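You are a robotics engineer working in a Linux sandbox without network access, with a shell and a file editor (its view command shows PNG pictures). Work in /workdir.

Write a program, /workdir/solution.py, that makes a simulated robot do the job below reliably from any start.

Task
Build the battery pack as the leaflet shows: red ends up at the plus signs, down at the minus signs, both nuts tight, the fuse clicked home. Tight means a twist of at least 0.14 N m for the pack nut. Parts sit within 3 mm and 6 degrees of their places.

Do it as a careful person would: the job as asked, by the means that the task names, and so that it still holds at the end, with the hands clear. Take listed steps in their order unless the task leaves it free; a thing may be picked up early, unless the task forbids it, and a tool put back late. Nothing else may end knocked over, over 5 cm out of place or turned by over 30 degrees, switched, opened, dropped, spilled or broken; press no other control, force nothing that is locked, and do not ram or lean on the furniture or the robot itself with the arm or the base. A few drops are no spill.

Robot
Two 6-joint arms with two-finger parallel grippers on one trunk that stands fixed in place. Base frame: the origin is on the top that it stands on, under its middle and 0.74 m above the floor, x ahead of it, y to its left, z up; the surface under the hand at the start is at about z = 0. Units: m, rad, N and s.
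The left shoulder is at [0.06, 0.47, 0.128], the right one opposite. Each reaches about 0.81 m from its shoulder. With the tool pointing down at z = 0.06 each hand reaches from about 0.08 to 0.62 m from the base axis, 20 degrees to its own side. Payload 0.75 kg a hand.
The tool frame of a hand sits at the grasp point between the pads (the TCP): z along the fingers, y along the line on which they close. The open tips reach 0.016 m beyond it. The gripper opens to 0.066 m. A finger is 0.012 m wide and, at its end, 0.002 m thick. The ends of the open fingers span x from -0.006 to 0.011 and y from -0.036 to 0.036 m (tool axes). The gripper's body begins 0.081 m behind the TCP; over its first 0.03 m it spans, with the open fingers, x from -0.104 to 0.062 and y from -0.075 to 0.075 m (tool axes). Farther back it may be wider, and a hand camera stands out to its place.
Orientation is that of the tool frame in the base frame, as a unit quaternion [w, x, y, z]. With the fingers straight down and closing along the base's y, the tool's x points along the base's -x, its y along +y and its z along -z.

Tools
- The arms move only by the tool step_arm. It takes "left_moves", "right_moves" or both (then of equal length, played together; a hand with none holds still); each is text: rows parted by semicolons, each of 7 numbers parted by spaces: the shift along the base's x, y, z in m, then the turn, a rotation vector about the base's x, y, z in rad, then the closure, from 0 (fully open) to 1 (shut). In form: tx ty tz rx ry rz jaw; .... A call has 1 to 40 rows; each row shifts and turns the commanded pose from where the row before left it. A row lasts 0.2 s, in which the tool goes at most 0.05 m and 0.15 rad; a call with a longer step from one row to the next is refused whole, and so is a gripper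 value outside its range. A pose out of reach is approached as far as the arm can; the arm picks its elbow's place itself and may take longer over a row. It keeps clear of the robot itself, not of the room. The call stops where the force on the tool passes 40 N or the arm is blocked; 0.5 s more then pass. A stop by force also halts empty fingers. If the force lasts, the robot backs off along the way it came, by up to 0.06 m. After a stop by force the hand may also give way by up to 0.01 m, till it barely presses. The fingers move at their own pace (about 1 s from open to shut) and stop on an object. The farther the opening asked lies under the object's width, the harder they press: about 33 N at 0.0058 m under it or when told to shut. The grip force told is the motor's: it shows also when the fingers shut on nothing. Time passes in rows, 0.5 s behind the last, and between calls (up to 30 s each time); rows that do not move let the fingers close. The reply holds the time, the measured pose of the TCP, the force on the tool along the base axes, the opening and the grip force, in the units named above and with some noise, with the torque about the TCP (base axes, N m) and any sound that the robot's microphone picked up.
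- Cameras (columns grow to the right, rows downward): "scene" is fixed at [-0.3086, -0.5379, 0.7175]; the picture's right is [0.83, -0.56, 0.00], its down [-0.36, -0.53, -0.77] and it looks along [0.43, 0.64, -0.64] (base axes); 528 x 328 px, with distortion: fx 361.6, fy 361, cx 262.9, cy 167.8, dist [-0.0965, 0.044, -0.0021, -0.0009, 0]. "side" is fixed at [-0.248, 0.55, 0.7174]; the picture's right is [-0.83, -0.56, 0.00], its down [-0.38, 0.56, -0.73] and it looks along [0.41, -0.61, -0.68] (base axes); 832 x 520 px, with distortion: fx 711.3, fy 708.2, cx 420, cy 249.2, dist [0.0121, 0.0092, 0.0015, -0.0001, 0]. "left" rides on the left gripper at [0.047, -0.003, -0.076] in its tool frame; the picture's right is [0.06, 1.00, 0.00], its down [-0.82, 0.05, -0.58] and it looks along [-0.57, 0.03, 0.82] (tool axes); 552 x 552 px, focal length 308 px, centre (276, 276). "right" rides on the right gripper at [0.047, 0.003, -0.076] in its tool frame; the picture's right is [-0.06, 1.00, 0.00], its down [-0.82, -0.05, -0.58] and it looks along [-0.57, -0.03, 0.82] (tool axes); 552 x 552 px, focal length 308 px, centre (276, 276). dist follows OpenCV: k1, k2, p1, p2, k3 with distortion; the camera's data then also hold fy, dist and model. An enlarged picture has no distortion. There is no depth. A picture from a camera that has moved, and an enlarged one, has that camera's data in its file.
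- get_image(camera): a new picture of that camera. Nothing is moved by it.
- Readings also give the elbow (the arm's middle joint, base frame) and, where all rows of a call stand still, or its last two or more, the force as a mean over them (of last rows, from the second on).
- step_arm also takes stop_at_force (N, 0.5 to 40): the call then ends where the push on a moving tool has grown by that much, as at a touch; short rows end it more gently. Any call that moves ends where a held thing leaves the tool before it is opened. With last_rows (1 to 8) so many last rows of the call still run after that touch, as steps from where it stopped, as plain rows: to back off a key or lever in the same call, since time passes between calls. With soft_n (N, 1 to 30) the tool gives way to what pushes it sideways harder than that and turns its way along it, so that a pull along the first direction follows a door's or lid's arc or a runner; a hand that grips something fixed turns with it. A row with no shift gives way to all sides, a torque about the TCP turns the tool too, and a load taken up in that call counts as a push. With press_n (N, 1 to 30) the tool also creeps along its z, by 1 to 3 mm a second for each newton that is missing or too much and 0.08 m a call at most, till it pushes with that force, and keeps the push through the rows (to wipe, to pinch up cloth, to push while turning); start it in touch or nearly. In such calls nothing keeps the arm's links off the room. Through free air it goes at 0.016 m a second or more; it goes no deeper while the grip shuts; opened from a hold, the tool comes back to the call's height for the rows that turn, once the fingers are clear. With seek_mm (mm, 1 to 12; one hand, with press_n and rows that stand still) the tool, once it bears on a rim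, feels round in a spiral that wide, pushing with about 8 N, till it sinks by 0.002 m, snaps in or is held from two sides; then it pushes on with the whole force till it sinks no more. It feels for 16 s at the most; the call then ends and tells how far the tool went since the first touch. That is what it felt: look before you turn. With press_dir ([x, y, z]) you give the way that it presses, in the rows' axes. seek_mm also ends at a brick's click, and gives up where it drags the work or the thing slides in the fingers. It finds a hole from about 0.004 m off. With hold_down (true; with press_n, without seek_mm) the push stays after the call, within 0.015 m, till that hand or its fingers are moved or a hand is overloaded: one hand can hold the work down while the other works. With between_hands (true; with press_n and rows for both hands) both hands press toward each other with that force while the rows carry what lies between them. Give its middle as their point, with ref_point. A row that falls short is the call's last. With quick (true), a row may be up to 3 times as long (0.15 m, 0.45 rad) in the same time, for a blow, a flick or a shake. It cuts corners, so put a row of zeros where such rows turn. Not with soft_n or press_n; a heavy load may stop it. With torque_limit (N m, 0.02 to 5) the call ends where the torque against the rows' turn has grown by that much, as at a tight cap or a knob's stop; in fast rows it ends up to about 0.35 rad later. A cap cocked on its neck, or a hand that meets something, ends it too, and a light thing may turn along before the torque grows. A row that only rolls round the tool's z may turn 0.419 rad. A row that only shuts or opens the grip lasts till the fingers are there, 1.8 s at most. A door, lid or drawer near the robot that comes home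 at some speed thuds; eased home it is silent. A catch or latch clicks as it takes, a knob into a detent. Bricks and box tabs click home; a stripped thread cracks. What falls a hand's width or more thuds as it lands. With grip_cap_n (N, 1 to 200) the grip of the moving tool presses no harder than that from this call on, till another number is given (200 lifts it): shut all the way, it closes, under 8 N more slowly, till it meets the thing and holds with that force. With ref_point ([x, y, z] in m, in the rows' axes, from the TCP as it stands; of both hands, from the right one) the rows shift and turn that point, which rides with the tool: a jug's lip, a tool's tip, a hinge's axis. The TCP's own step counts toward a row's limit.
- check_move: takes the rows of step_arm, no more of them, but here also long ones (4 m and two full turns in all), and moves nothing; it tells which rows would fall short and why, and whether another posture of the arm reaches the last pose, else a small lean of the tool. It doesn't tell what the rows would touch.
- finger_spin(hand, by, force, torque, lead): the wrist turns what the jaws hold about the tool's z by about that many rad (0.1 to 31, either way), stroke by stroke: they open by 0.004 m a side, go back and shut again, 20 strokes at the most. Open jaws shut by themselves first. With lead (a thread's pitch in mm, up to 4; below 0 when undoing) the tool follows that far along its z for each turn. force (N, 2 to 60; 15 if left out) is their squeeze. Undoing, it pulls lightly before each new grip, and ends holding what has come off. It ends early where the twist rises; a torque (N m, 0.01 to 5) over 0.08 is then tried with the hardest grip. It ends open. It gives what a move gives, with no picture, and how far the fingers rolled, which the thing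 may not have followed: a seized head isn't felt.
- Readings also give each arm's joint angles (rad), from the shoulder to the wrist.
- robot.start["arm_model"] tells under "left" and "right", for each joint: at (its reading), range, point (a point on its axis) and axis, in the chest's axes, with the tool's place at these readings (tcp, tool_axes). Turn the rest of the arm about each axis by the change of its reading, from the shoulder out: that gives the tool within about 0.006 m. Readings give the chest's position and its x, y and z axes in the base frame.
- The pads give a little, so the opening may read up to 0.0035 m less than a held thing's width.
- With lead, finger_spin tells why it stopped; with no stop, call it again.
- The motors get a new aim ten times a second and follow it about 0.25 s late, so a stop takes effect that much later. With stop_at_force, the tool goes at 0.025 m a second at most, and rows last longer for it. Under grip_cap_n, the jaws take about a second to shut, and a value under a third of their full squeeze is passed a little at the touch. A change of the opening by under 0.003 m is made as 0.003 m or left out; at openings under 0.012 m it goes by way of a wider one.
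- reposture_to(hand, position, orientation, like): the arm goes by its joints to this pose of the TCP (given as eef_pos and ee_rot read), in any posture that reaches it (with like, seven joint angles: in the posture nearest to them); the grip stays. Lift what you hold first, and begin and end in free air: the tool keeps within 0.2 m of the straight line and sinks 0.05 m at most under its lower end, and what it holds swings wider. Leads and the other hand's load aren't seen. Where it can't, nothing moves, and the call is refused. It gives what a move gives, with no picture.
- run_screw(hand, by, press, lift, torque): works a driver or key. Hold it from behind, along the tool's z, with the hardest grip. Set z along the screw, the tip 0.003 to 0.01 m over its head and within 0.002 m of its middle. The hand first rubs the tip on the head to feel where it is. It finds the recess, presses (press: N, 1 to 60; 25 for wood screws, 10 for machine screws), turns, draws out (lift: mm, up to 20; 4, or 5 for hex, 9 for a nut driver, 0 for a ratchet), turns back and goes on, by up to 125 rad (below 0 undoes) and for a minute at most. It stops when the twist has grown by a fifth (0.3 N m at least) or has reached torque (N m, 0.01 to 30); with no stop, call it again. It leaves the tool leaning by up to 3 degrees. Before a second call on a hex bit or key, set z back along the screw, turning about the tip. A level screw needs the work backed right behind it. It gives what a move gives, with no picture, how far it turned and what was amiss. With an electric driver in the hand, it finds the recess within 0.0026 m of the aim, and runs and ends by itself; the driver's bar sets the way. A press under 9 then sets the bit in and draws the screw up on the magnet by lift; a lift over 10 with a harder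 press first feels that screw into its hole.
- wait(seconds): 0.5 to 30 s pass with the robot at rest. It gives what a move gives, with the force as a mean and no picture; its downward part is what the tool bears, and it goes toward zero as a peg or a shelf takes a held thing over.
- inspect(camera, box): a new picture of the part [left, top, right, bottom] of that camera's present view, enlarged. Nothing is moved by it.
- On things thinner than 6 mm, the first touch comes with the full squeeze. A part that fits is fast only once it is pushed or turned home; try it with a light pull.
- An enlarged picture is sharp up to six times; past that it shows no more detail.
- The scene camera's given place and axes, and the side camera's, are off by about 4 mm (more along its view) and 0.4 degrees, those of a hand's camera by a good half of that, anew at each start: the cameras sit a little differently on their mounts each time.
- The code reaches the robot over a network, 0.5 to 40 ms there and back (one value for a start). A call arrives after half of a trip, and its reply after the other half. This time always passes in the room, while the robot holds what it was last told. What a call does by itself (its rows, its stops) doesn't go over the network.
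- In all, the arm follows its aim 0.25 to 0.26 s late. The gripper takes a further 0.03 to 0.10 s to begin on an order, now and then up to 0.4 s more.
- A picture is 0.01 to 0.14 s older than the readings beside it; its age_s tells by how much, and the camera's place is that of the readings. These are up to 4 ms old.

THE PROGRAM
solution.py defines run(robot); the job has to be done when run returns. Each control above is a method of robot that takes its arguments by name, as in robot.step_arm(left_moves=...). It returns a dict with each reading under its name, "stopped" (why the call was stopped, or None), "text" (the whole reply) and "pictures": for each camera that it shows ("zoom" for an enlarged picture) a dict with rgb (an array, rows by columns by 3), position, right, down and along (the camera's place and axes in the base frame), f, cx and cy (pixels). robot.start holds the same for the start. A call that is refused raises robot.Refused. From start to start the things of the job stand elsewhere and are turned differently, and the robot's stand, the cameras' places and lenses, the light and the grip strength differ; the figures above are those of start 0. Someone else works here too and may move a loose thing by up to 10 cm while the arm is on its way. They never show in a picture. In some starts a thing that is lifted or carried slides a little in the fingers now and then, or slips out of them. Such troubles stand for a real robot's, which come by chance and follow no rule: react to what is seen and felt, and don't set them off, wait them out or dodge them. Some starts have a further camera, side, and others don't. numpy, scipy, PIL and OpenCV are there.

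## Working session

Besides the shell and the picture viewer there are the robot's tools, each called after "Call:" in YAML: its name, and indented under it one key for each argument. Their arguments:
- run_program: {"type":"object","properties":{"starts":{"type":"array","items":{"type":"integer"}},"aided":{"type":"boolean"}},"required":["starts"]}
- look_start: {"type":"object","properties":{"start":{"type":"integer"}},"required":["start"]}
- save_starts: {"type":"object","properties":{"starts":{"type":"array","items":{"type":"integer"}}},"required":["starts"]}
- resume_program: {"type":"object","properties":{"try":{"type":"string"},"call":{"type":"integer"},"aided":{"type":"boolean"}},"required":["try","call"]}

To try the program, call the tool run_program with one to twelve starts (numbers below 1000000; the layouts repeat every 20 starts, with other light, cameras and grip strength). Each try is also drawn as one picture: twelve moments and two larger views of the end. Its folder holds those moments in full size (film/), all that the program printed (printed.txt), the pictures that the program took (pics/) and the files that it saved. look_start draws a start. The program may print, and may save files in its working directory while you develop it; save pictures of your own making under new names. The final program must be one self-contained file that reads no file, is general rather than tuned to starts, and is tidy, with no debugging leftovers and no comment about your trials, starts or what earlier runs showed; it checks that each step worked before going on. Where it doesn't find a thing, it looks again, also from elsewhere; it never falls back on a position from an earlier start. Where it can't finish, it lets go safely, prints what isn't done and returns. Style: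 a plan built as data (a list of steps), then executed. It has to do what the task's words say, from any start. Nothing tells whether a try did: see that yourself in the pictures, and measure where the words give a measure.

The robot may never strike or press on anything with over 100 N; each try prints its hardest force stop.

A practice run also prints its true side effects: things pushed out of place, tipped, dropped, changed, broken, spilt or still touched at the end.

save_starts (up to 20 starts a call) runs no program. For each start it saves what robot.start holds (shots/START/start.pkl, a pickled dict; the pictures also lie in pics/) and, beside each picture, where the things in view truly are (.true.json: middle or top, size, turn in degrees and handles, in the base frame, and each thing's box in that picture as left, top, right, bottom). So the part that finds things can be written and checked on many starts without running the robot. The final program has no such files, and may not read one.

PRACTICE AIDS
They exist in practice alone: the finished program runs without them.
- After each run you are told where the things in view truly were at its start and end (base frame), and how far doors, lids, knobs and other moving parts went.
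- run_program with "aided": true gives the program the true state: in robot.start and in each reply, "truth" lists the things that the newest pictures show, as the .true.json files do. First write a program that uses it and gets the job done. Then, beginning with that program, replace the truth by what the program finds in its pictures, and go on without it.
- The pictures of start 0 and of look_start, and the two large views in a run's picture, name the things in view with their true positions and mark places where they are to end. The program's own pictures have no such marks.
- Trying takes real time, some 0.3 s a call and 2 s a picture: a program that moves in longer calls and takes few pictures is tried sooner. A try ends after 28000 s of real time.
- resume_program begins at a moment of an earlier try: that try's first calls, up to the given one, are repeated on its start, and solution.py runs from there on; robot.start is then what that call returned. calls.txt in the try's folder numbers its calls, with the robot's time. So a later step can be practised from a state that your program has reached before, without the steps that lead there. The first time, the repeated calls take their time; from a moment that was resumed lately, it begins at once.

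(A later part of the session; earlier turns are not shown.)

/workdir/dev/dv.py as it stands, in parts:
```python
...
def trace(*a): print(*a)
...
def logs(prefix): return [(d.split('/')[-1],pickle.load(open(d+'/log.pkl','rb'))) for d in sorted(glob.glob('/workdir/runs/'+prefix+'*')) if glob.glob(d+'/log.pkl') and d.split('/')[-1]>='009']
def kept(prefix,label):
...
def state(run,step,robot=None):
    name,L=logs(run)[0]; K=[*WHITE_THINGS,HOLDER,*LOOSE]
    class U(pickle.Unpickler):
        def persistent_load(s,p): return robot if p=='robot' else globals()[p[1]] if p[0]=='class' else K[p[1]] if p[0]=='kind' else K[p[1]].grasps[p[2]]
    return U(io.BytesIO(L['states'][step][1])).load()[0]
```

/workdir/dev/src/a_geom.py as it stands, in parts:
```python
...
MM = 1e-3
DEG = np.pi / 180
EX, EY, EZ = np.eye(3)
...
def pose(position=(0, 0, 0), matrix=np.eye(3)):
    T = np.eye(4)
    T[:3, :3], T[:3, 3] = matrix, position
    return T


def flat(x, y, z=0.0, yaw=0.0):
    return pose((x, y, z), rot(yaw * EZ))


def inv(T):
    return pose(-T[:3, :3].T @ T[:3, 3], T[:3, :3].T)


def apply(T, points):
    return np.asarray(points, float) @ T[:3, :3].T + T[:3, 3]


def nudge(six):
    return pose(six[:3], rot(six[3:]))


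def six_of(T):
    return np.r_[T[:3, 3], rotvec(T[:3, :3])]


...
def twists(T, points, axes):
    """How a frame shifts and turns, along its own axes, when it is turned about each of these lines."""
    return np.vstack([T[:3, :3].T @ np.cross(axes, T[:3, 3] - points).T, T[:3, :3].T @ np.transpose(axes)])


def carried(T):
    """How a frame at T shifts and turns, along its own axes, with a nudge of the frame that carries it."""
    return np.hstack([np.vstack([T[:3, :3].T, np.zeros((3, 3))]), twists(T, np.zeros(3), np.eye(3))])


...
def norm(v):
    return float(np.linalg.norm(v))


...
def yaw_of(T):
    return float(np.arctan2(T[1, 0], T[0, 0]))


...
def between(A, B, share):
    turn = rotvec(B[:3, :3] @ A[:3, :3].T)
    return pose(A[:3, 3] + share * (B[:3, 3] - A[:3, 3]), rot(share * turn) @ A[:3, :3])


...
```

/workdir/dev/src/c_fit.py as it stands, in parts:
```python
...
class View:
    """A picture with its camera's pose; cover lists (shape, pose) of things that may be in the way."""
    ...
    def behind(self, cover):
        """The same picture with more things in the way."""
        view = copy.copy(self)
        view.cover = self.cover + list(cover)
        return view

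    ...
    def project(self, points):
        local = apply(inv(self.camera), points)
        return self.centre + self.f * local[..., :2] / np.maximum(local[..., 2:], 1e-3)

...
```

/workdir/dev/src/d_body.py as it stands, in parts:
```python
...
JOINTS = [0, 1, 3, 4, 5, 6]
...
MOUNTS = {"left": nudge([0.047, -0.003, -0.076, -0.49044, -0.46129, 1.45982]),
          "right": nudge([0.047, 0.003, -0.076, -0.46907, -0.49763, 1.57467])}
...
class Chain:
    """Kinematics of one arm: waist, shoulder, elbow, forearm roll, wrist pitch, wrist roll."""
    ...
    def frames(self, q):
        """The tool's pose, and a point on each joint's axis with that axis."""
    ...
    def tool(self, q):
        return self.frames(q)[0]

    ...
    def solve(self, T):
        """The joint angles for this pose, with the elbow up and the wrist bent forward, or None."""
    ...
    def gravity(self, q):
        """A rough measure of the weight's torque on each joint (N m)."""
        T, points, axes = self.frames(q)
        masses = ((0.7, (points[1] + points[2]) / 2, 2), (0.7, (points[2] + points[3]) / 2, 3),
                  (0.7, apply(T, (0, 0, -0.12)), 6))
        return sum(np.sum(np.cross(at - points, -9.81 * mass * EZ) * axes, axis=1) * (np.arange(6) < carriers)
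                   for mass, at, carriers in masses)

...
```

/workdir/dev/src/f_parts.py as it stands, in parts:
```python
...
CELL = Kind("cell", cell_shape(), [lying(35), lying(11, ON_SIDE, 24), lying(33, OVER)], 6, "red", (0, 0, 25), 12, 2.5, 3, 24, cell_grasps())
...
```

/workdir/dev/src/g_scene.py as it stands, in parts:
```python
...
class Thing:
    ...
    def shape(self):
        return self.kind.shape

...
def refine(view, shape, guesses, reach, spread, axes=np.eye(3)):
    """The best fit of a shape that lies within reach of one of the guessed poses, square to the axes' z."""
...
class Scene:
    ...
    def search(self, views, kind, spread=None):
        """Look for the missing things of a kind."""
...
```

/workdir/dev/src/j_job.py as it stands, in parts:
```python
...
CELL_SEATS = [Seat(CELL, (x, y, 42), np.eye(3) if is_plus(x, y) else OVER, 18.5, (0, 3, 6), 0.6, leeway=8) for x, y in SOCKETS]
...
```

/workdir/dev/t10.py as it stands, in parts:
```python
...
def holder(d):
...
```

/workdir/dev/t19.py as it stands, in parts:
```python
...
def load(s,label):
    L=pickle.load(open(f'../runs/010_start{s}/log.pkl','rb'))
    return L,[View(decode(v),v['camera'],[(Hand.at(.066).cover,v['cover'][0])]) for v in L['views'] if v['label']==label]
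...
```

```bash
cd /workdir/dev; cat > t50.py <<'E'
# per-view free poses of the holder, with joint readings
from dv import *
out={}
for name,L in logs('026')+logs('027'):
    rows=[]; lastway={s:np.zeros(6) for s in('left','right')}; q={}; hist=[]
    for c in L['calls']:
        r=c['reply']
        for s in('left','right'):
            if s+'_joint angles' in r:
                new=np.array(r[s+'_joint angles'])[JOINTS]
                if s in q: lastway[s]=np.where(np.abs(new-q[s])>0.0015,np.sign(new-q[s]),lastway[s])
                q[s]=new
        hist.append((dict(q),dict(lastway)))
    st=sorted((n,k) for k,(n,_) in L['states'].items())
    offs={}
    for v in L['views']:
        if v['label'] not in('sight holder','calibrate'): continue
        T,(P,px,n,f)=v['items'][0]; ok=np.abs(f)<2
        if ok.sum()<120: continue
        P,px,n,f=P[ok],px[ok],n[ok],f[ok]; target=px+f[:,None]*n
        V=View(dict(rgb=np.zeros((2,2,3)),f=v['f'],cx=v['cx'],cy=v['cy']),v['camera'])
        for it in range(6):
            p=V.project(apply(T,P)); g=np.sum((target-p)*n,1)
            moved=P+1e-6*np.concatenate([np.eye(3)[:,None]+0*P,np.cross(np.eye(3)[:,None],P)])
            A=1e6*np.sum((V.project(apply(T,moved))-p)*n,axis=2).T; w=1/(1+(g/.8)**2)**2; I=A.T@(w[:,None]*A)
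            T=T@nudge(np.linalg.solve(I,A.T@(w*g)))
        k=int(np.argmin([norm((c-v['camera'])[:3,3]) for c in v['cover'][:2]])); side=('left','right')[k]
        H=[t for t in L['calls'][v['n']-1]['reply'].get('truth') or() if 'holder' in t['name']]
        if not H: continue
        step=max(kk for nn,kk in st if nn<v['n'])
        rows.append(dict(n=v['n'],side=side,step=step,seen=inv(v['camera'])@T,I=I,tool=v['cover'][k],cam=v['camera'],q=hist[v['n']-1][0][side],way=hist[v['n']-1][1][side],H=(*H[0]['centre'],H[0]['yaw'],H[0]['tilt']),T=T,label=v['label']))
    # fine readings: from the tool pose and the offsets of the state
    job=state(name,1) if 1 in L['states'] else None
    if job is None: continue
    for r in rows:
        arm=getattr(job,r['side'])
        if r['step']>0:
            qq=arm.chain.solve(r['tool'])
            if qq is not None and np.abs(qq-arm.offsets-r['q']).max()<0.004: r['q']=qq-arm.offsets
    out[name]=dict(rows=rows,offsets={a.side:a.offsets for a in job.arms},mounts={a.side:a.mount for a in job.arms})
    print(name,len(rows))
pickle.dump(out,open('hold_obs.pkl','wb'))
E
python t50.py | tr '\n' ' '; python - <<'E'
from dv import *
D=pickle.load(open('hold_obs.pkl','rb'))
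for name in ('027_start17','027_start3','027_start2'):
    print(name)
    for r in D[name]['rows']:
        if r['step']>0 and r['side']=='right' and r['step']<9:
            T=r['T']; print(r['n'],r['step'],r['side'][0],(r['q']/DEG).round(),r['way'].astype(int),'pos',T[:3,3]/MM,'up',T[:2,2]/DEG,'sd',np.sqrt(np.diag(np.linalg.inv(r['I'])))[3:5]/DEG,r['H'][:2]) if r['n']%3==0 else 0
E
```

```text
026_start0 33 026_start1 38 026_start10 39 026_start15 38 026_start4 29 026_start5 36 026_start6 34 026_start7 35 026_start9 37 027_start11 53 027_start12 47 027_start13 33 027_start14 32 027_start16 45 027_start17 67 027_start18 27 027_start19 45 027_start2 47 027_start3 78 027_start4 36 027_start8 50 027_start17
144 5 r [ 69.  44.  31.   6. 104. -59.] [ 1  1 -1 -1  1  1] pos [217.24  12.29  -0.45] up [-0.1  -0.15] sd [0.05 0.05] (0.213, 0.015)
147 5 r [ 71.  34.  49.   6.  96. -58.] [ 1 -1  1 -1 -1  1] pos [217.03  12.34  -0.3 ] up [-0.12 -0.14] sd [0.05 0.07] (0.213, 0.015)
180 5 r [ 69.  44.  30.   6. 105. -59.] [ 1  1 -1 -1  1  1] pos [217.63  12.93  -0.63] up [-0.1  -0.17] sd [0.05 0.05] (0.214, 0.016)
183 5 r [ 71.  35.  48.   6.  97. -57.] [ 1 -1  1  1 -1  1] pos [217.21  12.89  -0.09] up [-0.1  -0.16] sd [0.05 0.06] (0.214, 0.016)
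327 6 r [72. 36. 46.  5. 98.  3.] [ 1  1 -1  1  1  1] pos [217.78  13.45  -0.4 ] up [-0.06 -0.09] sd [0.04 0.06] (0.214, 0.017)
330 6 r [69. 29. 58.  6. 93. -0.] [-1 -1  1  1 -1 -1] pos [217.54  13.34  -0.4 ] up [-0.02 -0.08] sd [0.06 0.06] (0.214, 0.017)
342 6 r [ 69.  44.  32.   5. 102.   0.] [-1  1 -1  1  1 -1] pos [218.37  13.77  -0.56] up [-0.07 -0.1 ] sd [0.03 0.07] (0.214, 0.018)
345 6 r [ 72.  43.  33.   5. 101.   3.] [ 1 -1  1  1 -1  1] pos [218.29  14.06  -0.11] up [-0.07 -0.11] sd [0.03 0.06] (0.214, 0.018)
429 6 r [74. 25. 65.  5. 78.  5.] [ 1  1 -1 -1  1  1] pos [218.18  14.41  -0.27] up [-0.09 -0.07] sd [0.05 0.05] (0.215, 0.018)
432 6 r [68. 26. 65.  6. 78. -0.] [-1  1 -1  1  1 -1] pos [218.06  14.27  -0.32] up [-0.1  -0.12] sd [0.06 0.06] (0.215, 0.018)
462 6 r [72. 19. 86.  1. 61. 20.] [ 1 -1 -1  1  1 -1] pos [217.63  14.31   0.25] up [0.03 0.02] sd [0.09 0.07] (0.215, 0.019)
027_start3
147 4 r [ 77.  20.  72.   4.  86. -40.] [ 1  1 -1 -1  1 -1] pos [171.07  -1.01  -1.16] up [-0.22 -0.16] sd [0.08 0.05] (0.177, -0.003)
150 4 r [ 74.  25.  64.   4.  89. -43.] [-1  1 -1 -1  1 -1] pos [170.94  -1.1   -1.49] up [-0.18 -0.12] sd [0.05 0.06] (0.177, -0.003)
165 4 r [ 74.  25.  64.   4.  89. -58.] [ 1  1 -1 -1  1 -1] pos [171.09  -0.86  -1.55] up [-0.2 -0.1] sd [0.05 0.05] (0.177, -0.003)
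168 4 r [ 76.  20.  73.   4.  86. -56.] [ 1 -1  1 -1 -1  1] pos [171.22  -0.63  -0.86] up [-0.26 -0.09] sd [0.07 0.05] (0.177, -0.003)
249 5 r [ 78.  33.  51.   4.  94. -25.] [-1  1 -1 -1  1 -1] pos [171.51  -0.59  -1.6 ] up [-0.18 -0.3 ] sd [0.05 0.09] (0.178, -0.002)
252 5 r [ 79.  24.  66.   4.  88. -23.] [ 1 -1  1 -1 -1  1] pos [171.48  -0.26  -1.23] up [-0.25 -0.25] sd [0.07 0.06] (0.178, -0.002)
264 5 r [ 77.  31.  55.   4.  91. -25.] [-1  1 -1 -1  1 -1] pos [171.41  -0.23  -1.66] up [-0.14 -0.33] sd [0.05 0.11] (0.178, -0.002)
267 5 r [ 82.  26.  61.   4.  88. -20.] [ 1 -1  1 -1 -1  1] pos [171.21  -0.2   -1.28] up [-0.23 -0.28] sd [0.1  0.08] (0.178, -0.002)
345 5 r [ 73.  11.  88.  19.  63. -49.] [-1  1 -1  1 -1 -1] pos [171.72   0.46  -1.41] up [-0.09 -0.2 ] sd [0.15 0.2 ] (0.178, -0.002)
348 5 r [ 65.  16.  81.  21.  67. -57.] [-1  1 -1  1  1 -1] pos [172.25  -0.19  -1.22] up [ 0.03 -0.25] sd [0.05 0.11] (0.178, -0.002)
360 5 r [ 64.  28.  62.  27.  84. -84.] [-1  1 -1  1  1 -1] pos [172.11  -0.63  -1.5 ] up [-0.03  0.02] sd [0.08 0.1 ] (0.178, -0.001)
363 5 r [ 69.  16.  80.  27.  76. -83.] [ 1 -1  1  1 -1  1] pos [172.29   0.24  -0.76] up [-0.03 -0.13] sd [0.05 0.09] (0.178, -0.001)
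402 6 r [75. 35. 46.  4. 97. 18.] [ 1  1 -1 -1  1  1] pos [172.45   1.1   -2.05] up [-0.35 -0.38] sd [0.03 0.06] (0.178, 0.0)
405 6 r [71. 32. 51.  4. 95. 15.] [-1 -1  1  1 -1 -1] pos [172.57   1.25  -1.86] up [-0.29 -0.38] sd [0.03 0.07] (0.178, 0.0)
027_start2
87 4 r [ 73.  22.  70.   2.  86. -56.] [ 1  1 -1 -1  1 -1] pos [200.65   9.61   0.25] up [-0.1  -0.07] sd [0.07 0.05] (0.201, 0.013)
90 4 r [ 72.  35.  47.   2.  95. -57.] [-1  1 -1 -1  1 -1] pos [200.09  10.01  -0.3 ] up [-0.07  0.02] sd [0.07 0.05] (0.201, 0.013)
126 5 r [ 82.  28.  60.   2.  90. -47.] [ 1  1 -1 -1  1 -1] pos [199.92   9.06   0.1 ] up [-0.14  0.02] sd [0.08 0.08] (0.201, 0.013)
129 5 r [ 78.  38.  43.   2.  97. -51.] [-1  1 -1 -1  1 -1] pos [199.67   9.45  -0.06] up [-0.11  0.03] sd [0.05 0.09] (0.201, 0.013)
168 6 r [ 76.  42.  35.   2. 101.   7.] [ 1  1 -1 -1  1  1] pos [200.09  10.15  -0.12] up [-0.2  -0.01] sd [0.03 0.06] (0.2, 0.013)
171 6 r [72. 40. 39.  2. 99.  2.] [-1 -1  1 -1 -1 -1] pos [199.84  10.38  -0.09] up [-0.17  0.01] sd [0.03 0.07] (0.2, 0.013)
```

```bash
cd /workdir/dev; cat > t51.py <<'E'
from dv import *
def nums(s): return np.array([float(x) for x in s.split()])
for name,L in logs(sys.argv[1]):
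    lines=open('/workdir/runs/'+name+'/trace.txt').read().split('\n'); step=0
    for i,l in enumerate(lines):
        m=re.search(r'==== step (\d+)',l)
        if m: step=int(m[1])
        if ' over [' in l and step in eval(sys.argv[2]):
            g=lambda s: nums(re.findall(r'\[([^\[\]]*)\]',s)[-1])
            over=g(l); n=int(l[1:].split()[0]); c=L['calls'][n]; s=[k[:-6] for k in c['args'] if k.endswith('_moves')][0]
            nxt=[x for x in lines[i+1:i+4] if 'steer' in x or 'entered' in x]
            if len(nxt)<2: continue
            st,e=g(nxt[0]),g(nxt[1]); q=np.array(c['reply'][s+'_joint angles'])[JOINTS]; q0=np.array(L['calls'][n-1]['reply'][s+'_joint angles'])[JOINTS]
            sg=1 if s=='left' else -1; rad=np.array([np.cos(q[0]),-sg*np.sin(q[0]),0]); tan=np.cross(EZ,rad); B=-np.array([rad,tan,EZ])
            print(name[4:].ljust(8),step,s[0],'OK  ' if e[2]>-3.5 else 'FAIL','over',B@over[:3],'steer',B@st[:3],'ent',B@e[:3],'dq',((q-q0)/DEG)[1:5],'elbow',round(q[2]/DEG))
E
python t51.py 027_start17 'range(20)'; python t51.py 027_start2 'range(20)'
```

```text
start17  3 l OK   over [0.04 0.62 0.13] steer [-0.44  0.78  0.69] ent [-0.49  0.67  0.02] dq [ 0.4   0.4   0.11 -0.52] elbow 78
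start17  4 l OK   over [  23.71  -56.81 -129.02] steer [-0.07  1.65  0.9 ] ent [-0.23 -0.94  0.99] dq [ -16.04   56.89 -139.23   -9.17] elbow 142
start17  4 r OK   over [-0.18  0.42  0.42] steer [-0.56  0.78  2.34] ent [-0.29  0.99  0.44] dq [ 0.    0.69  0.   -0.63] elbow 65
start17  5 r FAIL over [ 0.05 -0.09  0.09] steer [0.11 0.07 3.63] ent [1.99 0.06 9.62] dq [-0.11  0.29  0.   -0.4 ] elbow 63
start17  5 r FAIL over [ 0.12 -0.63  1.85] steer [0.87 0.55 3.65] ent [3.15 0.59 9.64] dq [ 0.17  0.46  0.23 -0.69] elbow 62
start17  5 r FAIL over [-0.4  -0.09  0.83] steer [ 0.39 -0.03  3.84] ent [ 1.95 -0.14  9.64] dq [ 0.    0.4   0.   -0.69] elbow 62
start17  5 r FAIL over [0.34 0.02 0.41] steer [ 1.01 -0.2   3.73] ent [ 2.64 -0.15 10.01] dq [ 0.    0.46 -0.11 -0.69] elbow 62
start17  5 r FAIL over [0.1  0.21 0.47] steer [0.03 0.03 3.6 ] ent [1.64 0.24 9.28] dq [-0.17  0.69  0.   -0.69] elbow 63
start17  5 r FAIL over [ 0.19 -0.46  0.18] steer [ 1.74 -0.55  4.43] ent [ 4.09 -0.15  9.95] dq [-0.06  0.52  0.   -0.92] elbow 61
start17  5 r FAIL over [-0.33  0.12 -0.09] steer [ 0.08 -0.43  4.13] ent [ 1.34 -0.42  9.94] dq [-0.34  0.63 -0.17 -0.8 ] elbow 62
start17  5 r FAIL over [0.08 0.39 1.13] steer [0.84 0.35 3.95] ent [3.11 0.42 9.61] dq [ 0.    0.4   0.   -0.63] elbow 61
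start17  5 r OK   over [-0.14 -0.43  1.18] steer [-0.05 -0.15  0.57] ent [-0.44 -0.18  1.48] dq [-0.11  1.32  0.   -1.49] elbow 63
start17  6 r FAIL over [ 0.35  0.15 -0.31] steer [ 1.21 -0.12  3.9 ] ent [4.13 0.07 9.69] dq [-0.4   0.97 -0.06 -1.09] elbow 71
start17  6 r FAIL over [ 0.03  0.55 -0.12] steer [ 1.36 -0.26  3.44] ent [ 4.27 -0.14  9.32] dq [-0.23  0.74 -0.11 -1.03] elbow 73
start17  6 r FAIL over [ 0.3  -0.1   1.52] steer [1.51 0.02 3.8 ] ent [4.13 0.22 9.5 ] dq [ 0.23  0.4   0.   -0.8 ] elbow 75
start17  6 r FAIL over [-0.25 -0.28 -0.77] steer [ 1.41 -0.02  3.65] ent [5.59 0.14 9.65] dq [-0.17  0.52  0.   -0.92] elbow 76
start17  6 r FAIL over [-0.3  -0.17  0.67] steer [ 2.09 -0.04  3.76] ent [ 5.14 -0.17  9.79] dq [ 0.23  0.17  0.   -0.8 ] elbow 79
start17  6 r FAIL over [-0.46 -0.17  1.05] steer [ 1.14 -0.14  3.6 ] ent [ 5.51 -0.09  9.81] dq [ 0.11  0.4  -0.06 -0.86] elbow 81
start17  6 r FAIL over [ 0.05 -0.57 -0.29] steer [ 1.05 -0.47  3.7 ] ent [ 5.5  -0.46  9.65] dq [ 0.11  0.29  0.   -0.63] elbow 84
start17  6 r FAIL over [-0.11  0.26  0.92] steer [1.2  0.25 3.83] ent [6.11 0.45 9.47] dq [-0.17  0.97  0.   -1.6 ] elbow 86
start17  6 r OK   over [-0.37  0.14 -0.03] steer [-0.43  1.01  1.87] ent [-0.61  1.2   0.13] dq [ 0.17  0.52  0.   -0.69] elbow 89
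start17  7 l OK   over [-0.17  0.04  1.3 ] steer [-0.36  0.64  0.47] ent [-0.58  0.54  0.23] dq [ 0.29  0.92  0.   -1.2 ] elbow 78
start17  8 l OK   over [ 0.19 -0.08  0.81] steer [-0.25 -0.76 -0.46] ent [-0.59 -0.6   0.05] dq [ 0.11  0.97  0.11 -1.2 ] elbow 70
start17  9 r FAIL over [-0.18  0.3  -0.15] steer [1.18 0.3  4.96] ent [ 2.91  0.37 10.95] dq [ 0.    0.11  0.   -0.34] elbow 67
start17  9 r FAIL over [ 0.25  0.24 -0.5 ] steer [0.36 0.17 4.71] ent [ 1.8   0.06 10.97] dq [ 0.    0.06  0.   -0.06] elbow 66
start17  9 r FAIL over [ 0.43  0.35 -0.26] steer [0.74 0.23 4.8 ] ent [ 2.85  0.04 11.06] dq [-0.11  0.23 -0.11 -0.17] elbow 66
start17  9 r FAIL over [0.37 0.04 0.47] steer [ 0.55 -0.09  4.93] ent [ 2.6   0.06 10.92] dq [ 0.11  0.17  0.   -0.29] elbow 66
start17  9 r OK   over [-0.11 -0.35  0.2 ] steer [-0.39 -0.43  0.31] ent [-0.38 -0.41 -0.07] dq [ 0.11  0.86 -0.06 -1.09] elbow 67
start17  10 r OK   over [ 0.02 -0.09  1.11] steer [ 0.36 -0.14  1.2 ] ent [ 0.01 -0.22  0.4 ] dq [ 0.17  0.8  -0.06 -1.03] elbow 63
start17  11 r OK   over [-0.15  0.1   0.29] steer [-0.21  0.39  0.11] ent [-0.6   0.82  0.44] dq [ 0.23  0.92  0.11 -0.97] elbow 63
start2   3 l OK   over [ 0.04 -0.05  1.1 ] steer [-0.02 -0.07  0.91] ent [ 0.7  -0.75  1.1 ] dq [ 0.23  0.69  0.   -0.97] elbow 75
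start2   4 r OK   over [-0.51 -0.42 -0.06] steer [ 0.24 -0.58  0.41] ent [-0.27 -0.66 -0.63] dq [ 0.29  0.63 -0.06 -0.92] elbow 77
start2   5 l OK   over [  22.51  -57.29 -129.02] steer [-0.41  0.34 -1.01] ent [0.32 0.23 0.64] dq [  11.17   21.03 -139.86   -0.57] elbow 143
start2   5 r OK   over [-0.11 -0.42 -0.67] steer [ 0.03 -0.57  2.16] ent [ 0.3  -0.61  0.06] dq [-0.29  1.09  0.   -1.2 ] elbow 70
start2   6 r OK   over [-0.36 -0.2   1.14] steer [-0.43  0.02  0.94] ent [-0.92 -0.18  0.44] dq [ 0.23  0.69  0.11 -0.92] elbow 66
start2   7 l OK   over [ 0.04 -0.05  1.15] steer [-0.29 -0.7  -1.17] ent [ 0.01 -0.73  0.72] dq [ 0.23  1.2   0.17 -1.49] elbow 73
start2   8 l OK   over [ 0.09  0.   -0.3 ] steer [-0.1  -0.18  0.43] ent [-0.18 -0.47 -0.05] dq [ 0.    1.03  0.11 -1.2 ] elbow 85
start2   9 r OK   over [0.22 0.15 0.81] steer [ 0.36 -0.59  2.89] ent [ 0.3  -0.72  0.34] dq [ 0.4   0.   -0.23 -0.06] elbow 69
start2   10 r OK   over [0.7  0.51 3.  ] steer [ 0.07 -0.11  1.32] ent [0.69 0.09 0.11] dq [ 0.    1.32 -0.17 -1.43] elbow 69
start2   11 r FAIL over [ 0.32  0.31 -0.48] steer [0.86 0.21 1.81] ent [ 2.08 -0.08  5.79] dq [ 0.4   0.11  0.   -0.34] elbow 82
start2   11 r FAIL over [-0.08 -0.14  1.34] steer [ 0.52 -0.11  1.34] ent [ 1.99 -0.68  6.41] dq [ 0.29  0.57  0.   -1.09] elbow 89
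start2   11 r OK   over [-0.32 -0.06  0.65] steer [ 0.15 -0.41 -1.25] ent [ 0.51 -0.55  0.39] dq [ 0.52  0.8  -0.11 -1.32] elbow 91
start2   13 r OK   over [ 0.01 -0.27 -0.98] steer [-0.2  -0.55  2.53] ent [-0.01 -0.39  0.94] dq [ 0.06  0.29 -0.17 -0.29] elbow 60
start2   17 r OK   over [0.21 0.21 0.12] steer [ 0.27 -0.75  1.97] ent [ 0.27 -0.75  1.97] dq [ 0.4   0.11 -0.23 -0.11] elbow 64
```

```bash
cd /workdir/dev; cat > t52.py <<'E'
from dv import *
for name,L in logs(sys.argv[1]):
    V=kept(name,'in hand cell|stuck|sight holder'); st=sorted((n,k) for k,(n,_) in L['states'].items()); last=None; jobs={}
    for v in V:
        if v.name!=name: continue
        step=max(k for n,k in st if n<v.n)
        if not 3<=step<=8: continue
        k=int(np.argmin([norm((c-v.camera)[:3,3]) for c in v.rec['cover'][:2]])); tool=v.rec['cover'][k]
        if v.label=='sight holder': last=(last[-1:] if last else [])+[v.T]; continue
        if v.label=='in hand cell' and v.T[2,3]>0.08: grip=inv(tool)@v.T; continue
        if step not in jobs: jobs[step]=state(name,step)
        job=jobs[step]; H=between(last[0],last[-1],.5); w=v.behind([(CELL.shape,tool@grip)])
        F=refine(w,job.holder.shape,[H],0.004,(30,30,5,0.3,0.3,3)); arm=job.arms[k]; q=arm.chain.solve(tool)
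        rad=np.array([np.cos(q[0]),-arm.chain.sign*np.sin(q[0]),0]); B=np.array([rad,np.cross(EZ,rad),EZ]); p=CELL_SEATS[step-3].pose[:3,3]*(1,1,0)+(0,0,.028)
        print(name[4:].ljust(8),v.n,step,arm.side[0],v.label[:5],round(F.share,2),F.count,'seat now - before',B@(apply(F.pose,p)-apply(H,p))/MM,'cell - seat',B@(apply(tool@grip,(0,0,-.0325*np.sign((tool@grip)[2,2])))-apply(F.pose,p))/MM)
E
python t52.py 027_start17;python t52.py 027_start3; python t52.py 027_start2
```

```text
start17  56 3 l in ha 0.66 97 seat now - before [-0.32 -0.09 -0.22] cell - seat [ -0.29  -0.18 -19.01]
start17  96 4 r in ha 0.69 132 seat now - before [-0.37  1.06  0.87] cell - seat [ -0.06  -0.26 -19.07]
start17  140 5 r stuck 0.86 244 seat now - before [-0.81  0.59 -0.33] cell - seat [ 4.29 -0.66  1.97]
start17  162 5 r stuck 0.85 240 seat now - before [-1.04  0.72 -0.38] cell - seat [ 6.25 -0.1   1.81]
start17  176 5 r stuck 0.85 225 seat now - before [-0.88  0.63 -0.54] cell - seat [ 4.48 -1.35  2.  ]
start17  192 5 r stuck 0.85 249 seat now - before [-1.26  0.74 -0.37] cell - seat [ 6.01 -0.13  2.08]
start17  210 5 r stuck 0.86 244 seat now - before [-1.03  0.47 -0.35] cell - seat [3.83 0.14 1.81]
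start17  225 5 r stuck 0.87 243 seat now - before [-0.63  0.57 -0.13] cell - seat [ 7.55 -1.35  2.07]
start17  252 5 r stuck 0.87 217 seat now - before [-0.71  0.47 -0.27] cell - seat [ 4.19 -0.49  2.03]
start17  267 5 r stuck 0.86 249 seat now - before [-0.91  0.51 -0.32] cell - seat [ 5.99 -0.18  1.92]
start17  285 5 r in ha 0.74 78 seat now - before [-0.32 -0.01 -0.51] cell - seat [  0.36   0.74 -17.48]
start17  323 6 r stuck 0.78 191 seat now - before [-1.05  0.92  0.2 ] cell - seat [ 6.41 -1.48  1.41]
start17  338 6 r stuck 0.78 192 seat now - before [-0.55  0.44 -0.12] cell - seat [ 5.64 -1.2   1.15]
start17  352 6 r stuck 0.77 196 seat now - before [-1.    0.9  -0.05] cell - seat [ 5.59 -1.33  1.42]
start17  367 6 r stuck 0.82 276 seat now - before [-0.58  0.74 -0.02] cell - seat [ 8.14 -1.41  1.36]
start17  382 6 r stuck 0.82 276 seat now - before [-0.62  0.71  0.06] cell - seat [ 6.77 -0.41  1.34]
start17  396 6 r stuck 0.82 286 seat now - before [-0.29  0.63  0.  ] cell - seat [ 7.13 -2.21  1.54]
start17  425 6 r stuck 0.83 299 seat now - before [-0.57  0.56  0.06] cell - seat [ 7.25 -1.58  1.44]
start17  441 6 r stuck 0.82 296 seat now - before [-0.43  0.56  0.03] cell - seat [ 7.83 -0.98  1.53]
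start17  458 6 r in ha 0.59 113 seat now - before [-0.23  0.43 -0.16] cell - seat [ -0.08   0.19 -18.32]
start17  484 7 l in ha 0.59 94 seat now - before [-0.55 -0.01  0.04] cell - seat [ -0.42  -0.19 -15.99]
start17  510 8 l in ha 0.63 64 seat now - before [-0.78  0.04 -0.3 ] cell - seat [  0.24  -0.2  -13.07]
start3   92 3 l in ha 0.66 125 seat now - before [ 0.75 -0.17 -0.65] cell - seat [ -0.54  -0.1  -16.98]
start3   161 4 r stuck 0.9 257 seat now - before [-0.36 -0.31 -0.05] cell - seat [ 4.21 -1.18  1.58]
start3   183 4 r stuck 0.83 228 seat now - before [-0.55 -0.08 -0.16] cell - seat [ 4.87 -1.42  1.62]
start3   199 4 r in ha 0.65 117 seat now - before [-0.54 -0.94  0.42] cell - seat [  1.58   1.45 -17.37]
start3   245 5 r stuck 0.82 183 seat now - before [-0.51 -0.17 -0.41] cell - seat [ 5.12 -1.28  1.75]
start3   260 5 r stuck 0.84 183 seat now - before [-0.32  0.01 -0.42] cell - seat [ 5.86 -0.78  1.77]
start3   282 5 r stuck 0.8 170 seat now - before [-0.38 -0.29 -0.48] cell - seat [6.34 0.37 1.15]
start3   298 5 r stuck 0.86 171 seat now - before [-0.55 -0.3  -0.36] cell - seat [8.96 0.7  1.81]
start3   312 5 r stuck 0.86 140 seat now - before [-0.42 -0.04 -0.3 ] cell - seat [11.15  1.7   2.22]
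start3   329 5 r stuck 0.83 104 seat now - before [-0.87 -0.04 -0.69] cell - seat [ 7.18 -2.72  1.44]
start3   356 5 r stuck 0.89 124 seat now - before [-0.45  0.13 -0.66] cell - seat [10.47  1.    2.75]
start3   373 5 r in ha 0.71 77 seat now - before [ 0.62  0.27 -1.09] cell - seat [  0.43   0.07 -16.19]
start3   412 6 r stuck 0.82 332 seat now - before [-0.8   0.19 -0.17] cell - seat [ 5.36 -1.56  1.57]
start3   430 6 r in ha 0.57 46 seat now - before [-0.65 -0.01 -0.27] cell - seat [  0.47  -0.6  -17.62]
start3   460 7 l in ha 0.65 68 seat now - before [-0.01 -0.46 -0.77] cell - seat [ -0.38   0.3  -17.54]
start3   490 8 l in ha 0.58 92 seat now - before [-0.51 -0.17  0.83] cell - seat [ -0.42  -0.02 -14.47]
start2   63 3 l in ha 0.74 141 seat now - before [ 0.33  0.21 -0.26] cell - seat [ -0.6    0.01 -17.68]
start2   100 4 r in ha 0.68 116 seat now - before [-0.35  0.26  0.05] cell - seat [ -0.26  -0.01 -18.27]
start2   142 5 r in ha 0.64 71 seat now - before [-0.3   0.12  0.1 ] cell - seat [ -0.53  -0.15 -18.31]
start2   180 6 r in ha 0.6 50 seat now - before [-0.18  0.45 -0.93] cell - seat [ -0.54   0.04 -16.22]
start2   207 7 l in ha 0.57 54 seat now - before [ 0.42 -0.22 -0.35] cell - seat [ -0.55   0.17 -16.89]
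start2   233 8 l in ha 0.52 85 seat now - before [-0.26 -0.71  0.66] cell - seat [  0.63   0.19 -14.91]
```

```bash
cd /workdir/dev; cat > t53.py <<'E'
from dv import *
D=pickle.load(open('hold_obs.pkl','rb'))
CH={s:Chain(s) for s in('left','right')}
FLOOR=np.diag(np.square([0.15*MM]*3+[0.12*DEG]*3))
def feats(ch,q,way,mode):
    g=ch.gravity(q); F=[]
    for j in range(1,6):
        e=np.eye(6)[j]
        if 'k' in mode: F.append(e*g[j])
        if 'b' in mode and j>=3: F.append(e*np.tanh(g[j]/0.05))
        if 'd' in mode: F.append(e*way[j])
    if 'd' in mode: F.append(np.eye(6)[0]*way[0])
    if 's' in mode:
        for j in range(6): F+= [np.eye(6)[j]*np.sin(q[j]),np.eye(6)[j]*np.cos(q[j])]
    if 'l' in mode:
        for j in range(6): F+= [np.eye(6)[j]*q[j]]
    return np.array(F).T if F else np.zeros((6,0))
def solve(name,mode,sd=1.0):
    R=D[name]['rows']; seg=[]; key=None
    for r in R:
        if (r['H'],r['step'])!=key: key=(r['H'],r['step']); seg.append([])
        seg[-1].append(r)
    nf=feats(CH['left'],np.ones(6),np.ones(6),mode).shape[1]; m=12+nf; n=2*m+3*len(seg); x=np.zeros(n)
    S=np.r_[np.tile(np.r_[np.array([.7,.7,.7,4,4,4])*DEG,[2.5*MM]*3,[.25*DEG]*3,[sd*DEG]*nf],2),[10]*3*len(seg)]; P=np.zeros(n)
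    for k,s in enumerate(('left','right')):
        x[m*k:m*k+6]=D[name]['offsets'][s]; P[m*k+6:m*k+12]=x[m*k+6:m*k+12]=six_of(inv(MOUNTS[s])@D[name]['mounts'][s]); S[m*k+6:m*k+9]=0.3*MM
        P[m*k+9:m*k+12]=0
    for i,s in enumerate(seg): x[2*m+3*i:2*m+3*i+3]=P[2*m+3*i:2*m+3*i+3]=*s[0]['T'][:2,3],yaw_of(s[0]['T'])
    for it in range(8):
        H=np.diag(S**-2.); g=-(x-P)/S**2; res=[]
        for i,s in enumerate(seg):
            a=2*m+3*i; T=flat(x[a],x[a+1],0,x[a+2])
            for r in s:
                f=m*(r['side']=='right'); ch=CH[r['side']]; F=feats(ch,r['q'],r['way'],mode)
                tool,pts,ax=ch.frames(r['q']+x[f:f+6]+F@x[f+12:f+m]); E=inv(MOUNTS[r['side']]@nudge(x[f+6:f+12]))@inv(tool)@T
                A=np.zeros((6,n)); A[:,f:f+6]=-twists(T,pts,ax); A[:,f+12:f+m]=A[:,f:f+6]@F; A[:3,a:a+2]=T[:2,:3].T; A[5,a+2]=1; A[:,f+6:f+12]=-carried(E)
                e=six_of(inv(E)@r['seen']); W=np.linalg.inv(4*np.linalg.inv(r['I'])+FLOOR); c=e@W@e; res.append((c,r['label'],r['side'])); W=W/(1+c/25*(it>2))
                H+=A.T@W@A; g+=A.T@W@e
        x+=np.linalg.solve(H,g)
    cov=np.sqrt(np.diag(np.linalg.inv(H)))
    return res,x[12:m]/DEG,x[m+12:2*m]/DEG,cov[m+12:2*m]/DEG,x[:6]/DEG,x[m:m+6]/DEG
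if __name__=='__main__':
  for name in D:
    line=name[4:].ljust(8)
    for mode in ('','k','b','d','l','s'):
        res=solve(name,mode)[0]; c=np.array([r[0] for r in res]); line+=f' | {mode} {c.mean():5.1f} {np.sqrt(c.max()):4.1f}'
    print(line)
E
time python t53.py
```

```text
start0   |    3.6  4.4 | k   3.3  4.4 | b   3.5  4.6 | d   3.3  4.5 | l   3.2  4.5 | s   3.1  4.5
start1   |   10.3  9.3 | k   8.2  8.6 | b   9.2  9.5 | d   8.4  8.2 | l   7.6  8.8 | s   7.4  8.9
start10  |    8.1  6.4 | k   7.8  6.3 | b   7.9  6.2 | d   5.1  6.7 | l   7.7  6.1 | s   7.5  6.4
start15  |    5.6  6.5 | k   5.1  5.5 | b   5.5  6.2 | d   5.1  6.7 | l   4.4  4.4 | s   4.1  4.1
start4   |    4.5  5.0 | k   3.9  4.8 | b   4.2  4.8 | d   3.7  4.7 | l   3.6  4.7 | s   3.4  4.8
start5   |    7.5  7.5 | k   6.9  7.7 | b   7.2  7.8 | d   6.4  7.9 | l   6.4  7.3 | s   6.3  7.1
start6   |    4.7  4.3 | k   3.7  4.3 | b   3.9  4.3 | d   4.0  4.3 | l   3.5  4.1 | s   3.2  4.2
start7   |    5.0  5.2 | k   4.4  5.0 | b   4.4  5.0 | d   4.5  4.9 | l   4.3  5.1 | s   4.1  5.1
start9   |    5.6  4.6 | k   5.2  4.5 | b   5.1  4.4 | d   4.8  4.6 | l   5.2  4.5 | s   5.0  4.5
start11  |    6.9  5.3 | k   6.2  5.1 | b   6.2  4.8 | d   6.4  5.0 | l   6.1  5.3 | s   5.1  4.8
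start12  |    6.8  4.9 | k   6.2  5.1 | b   6.5  5.0 | d   5.9  5.9 | l   6.1  5.0 | s   5.9  5.1
start13  |    3.8  7.2 | k   2.9  6.3 | b   2.6  4.7 | d   3.0  5.7 | l   2.5  4.2 | s   2.2  3.9
start14  |    2.5  3.2 | k   2.3  3.0 | b   2.4  3.4 | d   2.4  3.3 | l   2.0  2.5 | s   1.9  2.5
start16  |    5.2  5.2 | k   4.9  5.0 | b   4.8  4.9 | d   4.8  4.5 | l   4.9  5.2 | s   4.7  5.0
start17  |   15.7 15.8 | k  15.8 16.3 | b  15.6 16.0 | d  15.2 15.8 | l  15.2 16.0 | s  15.0 16.2
start18  |    4.3  3.7 | k   2.5  2.7 | b   3.2  3.2 | d   3.8  3.6 | l   2.7  2.7 | s   1.7  2.1
start19  |    4.6  4.0 | k   4.1  4.0 | b   4.2  4.0 | d   4.1  4.0 | l   4.0  3.8 | s   3.7  3.8
start2   |    3.9  4.6 | k   3.6  4.2 | b   3.7  4.0 | d   3.7  4.5 | l   3.5  4.0 | s   3.4  3.9
start3   |    6.6  6.6 | k   5.0  5.5 | b   5.8  5.4 | d   5.9  5.3 | l   4.9  5.8 | s   4.5  5.7
start4   |    3.1  3.5 | k   2.2  3.0 | b   2.3  3.1 | d   2.4  3.2 | l   2.2  3.1 | s   2.1  3.0
start8   |   21.7 18.4 | k   9.5  5.2 | b  13.6  8.7 | d  14.1 12.3 | l   9.2  5.1 | s   8.0  4.9
real	0m51.227s
user	0m56.962s
sys	0m0.089s
```

```bash
cd /workdir/dev; cat > t54.py <<'E'
from t53 import *
K=[]
for name in D:
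    res,kl,kr,sd,ol,orr=solve(name,'k',3.0); print(name[4:].ljust(8),'L',kl,'R',kr,'sd',sd); K+= [kl,kr]
print(np.median(K,axis=0),np.std(K,axis=0))
for r in D['027_start8']['rows'][:6]: print((r['q']/DEG).round(),CH[r['side']].gravity(r['q']))
E
python t54.py
```

```text
start0   L [0.03 0.04 0.28 0.46 0.  ] R [-0.02  0.37  0.66 -0.54 -0.  ] sd [0.02 0.21 1.44 0.29 3.  ]
start1   L [ 0.03 -0.15 -0.82  2.18  0.  ] R [ 0.07  0.18  0.78 -1.2   0.  ] sd [0.02 0.19 0.61 0.35 3.  ]
start10  L [-0.05 -0.18 -0.71 -0.61 -0.  ] R [ 0.04  0.13  0.63 -0.84 -0.  ] sd [0.02 0.2  0.47 0.57 3.  ]
start15  L [-0.01 -0.1   0.65 -0.78 -0.  ] R [ 0.07  0.08 -0.06 -0.79  0.  ] sd [0.02 0.21 0.33 0.49 3.  ]
start4   L [ 0.04  0.25  0.77 -0.57 -0.  ] R [ 0.01  0.12 -0.97  0.5  -0.  ] sd [0.03 0.21 0.59 0.56 3.  ]
start5   L [-0.07 -0.02 -0.32  1.84  0.  ] R [ 0.01 -0.17  0.08 -0.78 -0.  ] sd [0.02 0.19 0.69 0.39 3.  ]
start6   L [-0.01  0.03  0.24  2.56 -0.  ] R [-0.    0.02  0.84  0.42  0.  ] sd [0.02 0.16 0.63 0.31 3.  ]
start7   L [ 0.01  0.13 -0.43  0.98  0.  ] R [-0.01 -0.04 -1.39  0.86  0.  ] sd [0.02 0.18 0.55 0.39 3.  ]
start9   L [-0.05 -0.04 -0.58  2.41  0.  ] R [ 0.01  0.06 -0.59  0.54  0.  ] sd [0.02 0.19 0.61 0.36 3.  ]
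start11  L [-0.05 -0.25 -0.91  1.4   0.  ] R [-0.02 -0.17 -0.6  -0.25  0.  ] sd [0.01 0.14 0.26 0.16 3.  ]
start12  L [ 0.    0.03  0.43  1.07 -0.  ] R [ 0.01  0.24  0.33 -1.23 -0.  ] sd [0.02 0.16 0.47 0.31 3.  ]
start13  L [ 0.01  0.08 -0.67 -1.3  -0.  ] R [-0.02 -0.03 -0.2   1.36  0.  ] sd [0.03 0.19 0.48 0.46 3.  ]
start14  L [-0.03 -0.09 -0.04  0.4  -0.  ] R [0.02 0.   0.01 0.15 0.  ] sd [0.03 0.2  0.72 0.37 3.  ]
start16  L [-0.01 -0.01  0.64 -0.67 -0.  ] R [-0.01 -0.17 -0.26  0.43  0.  ] sd [0.02 0.19 0.48 0.31 3.  ]
start17  L [-0.03  0.05  0.32  0.66 -0.  ] R [-0.02  0.14  0.1   0.45  0.  ] sd [0.01 0.12 0.66 0.23 3.  ]
start18  L [ 0.07  0.36 -1.07  0.03 -0.  ] R [ 0.02 -0.39  1.59  0.78 -0.  ] sd [0.02 0.2  0.67 0.33 3.  ]
start19  L [-0.01  0.05 -2.31 -0.32  0.  ] R [-0.01  0.13 -0.66 -0.96 -0.  ] sd [0.02 0.17 0.4  0.48 3.  ]
start2   L [-0.05  0.12 -0.59 -0.25 -0.  ] R [ 0.   -0.13  0.36  0.45 -0.  ] sd [0.02 0.16 0.61 0.28 3.  ]
start3   L [-0.11 -0.26  2.26  0.69  0.  ] R [-0.03  0.36 -0.12 -0.04  0.  ] sd [0.01 0.12 0.22 0.18 3.  ]
start4   L [-0.02  0.18 -0.12  0.47 -0.  ] R [ 0.    0.06 -1.35  1.2   0.  ] sd [0.02 0.17 0.45 0.34 3.  ]
start8   L [ 0.11  0.03 -1.37 -1.47 -0.  ] R [0.11 0.28 0.19 0.44 0.  ] sd [0.02 0.18 0.72 0.3  3.  ]
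[-0.    0.04 -0.09  0.42  0.  ] [0.04 0.17 0.83 1.   0.  ]
[ 66.  -7. 119.  21.  38. -37.] [ 0.    3.54  3.15 -0.12  0.25 -0.  ]
[ 74.  17.  80.  -1.  81. -53.] [0.   5.56 3.09 0.01 0.02 0.  ]
[87. 19. 76. -3. 80. 66.] [ 0.    5.78  3.11  0.02  0.04 -0.  ]
[ 69. -21. 133.  18.  38. -32.] [ 0.    2.24  3.16 -0.1   0.26 -0.  ]
[ 73.  10.  93.  -3.  78. -58.] [ 0.    4.92  3.01  0.03 -0.   -0.  ]
[87. 12. 89. -5. 80. 60.] [ 0.    5.07  3.04  0.04 -0.    0.  ]
```

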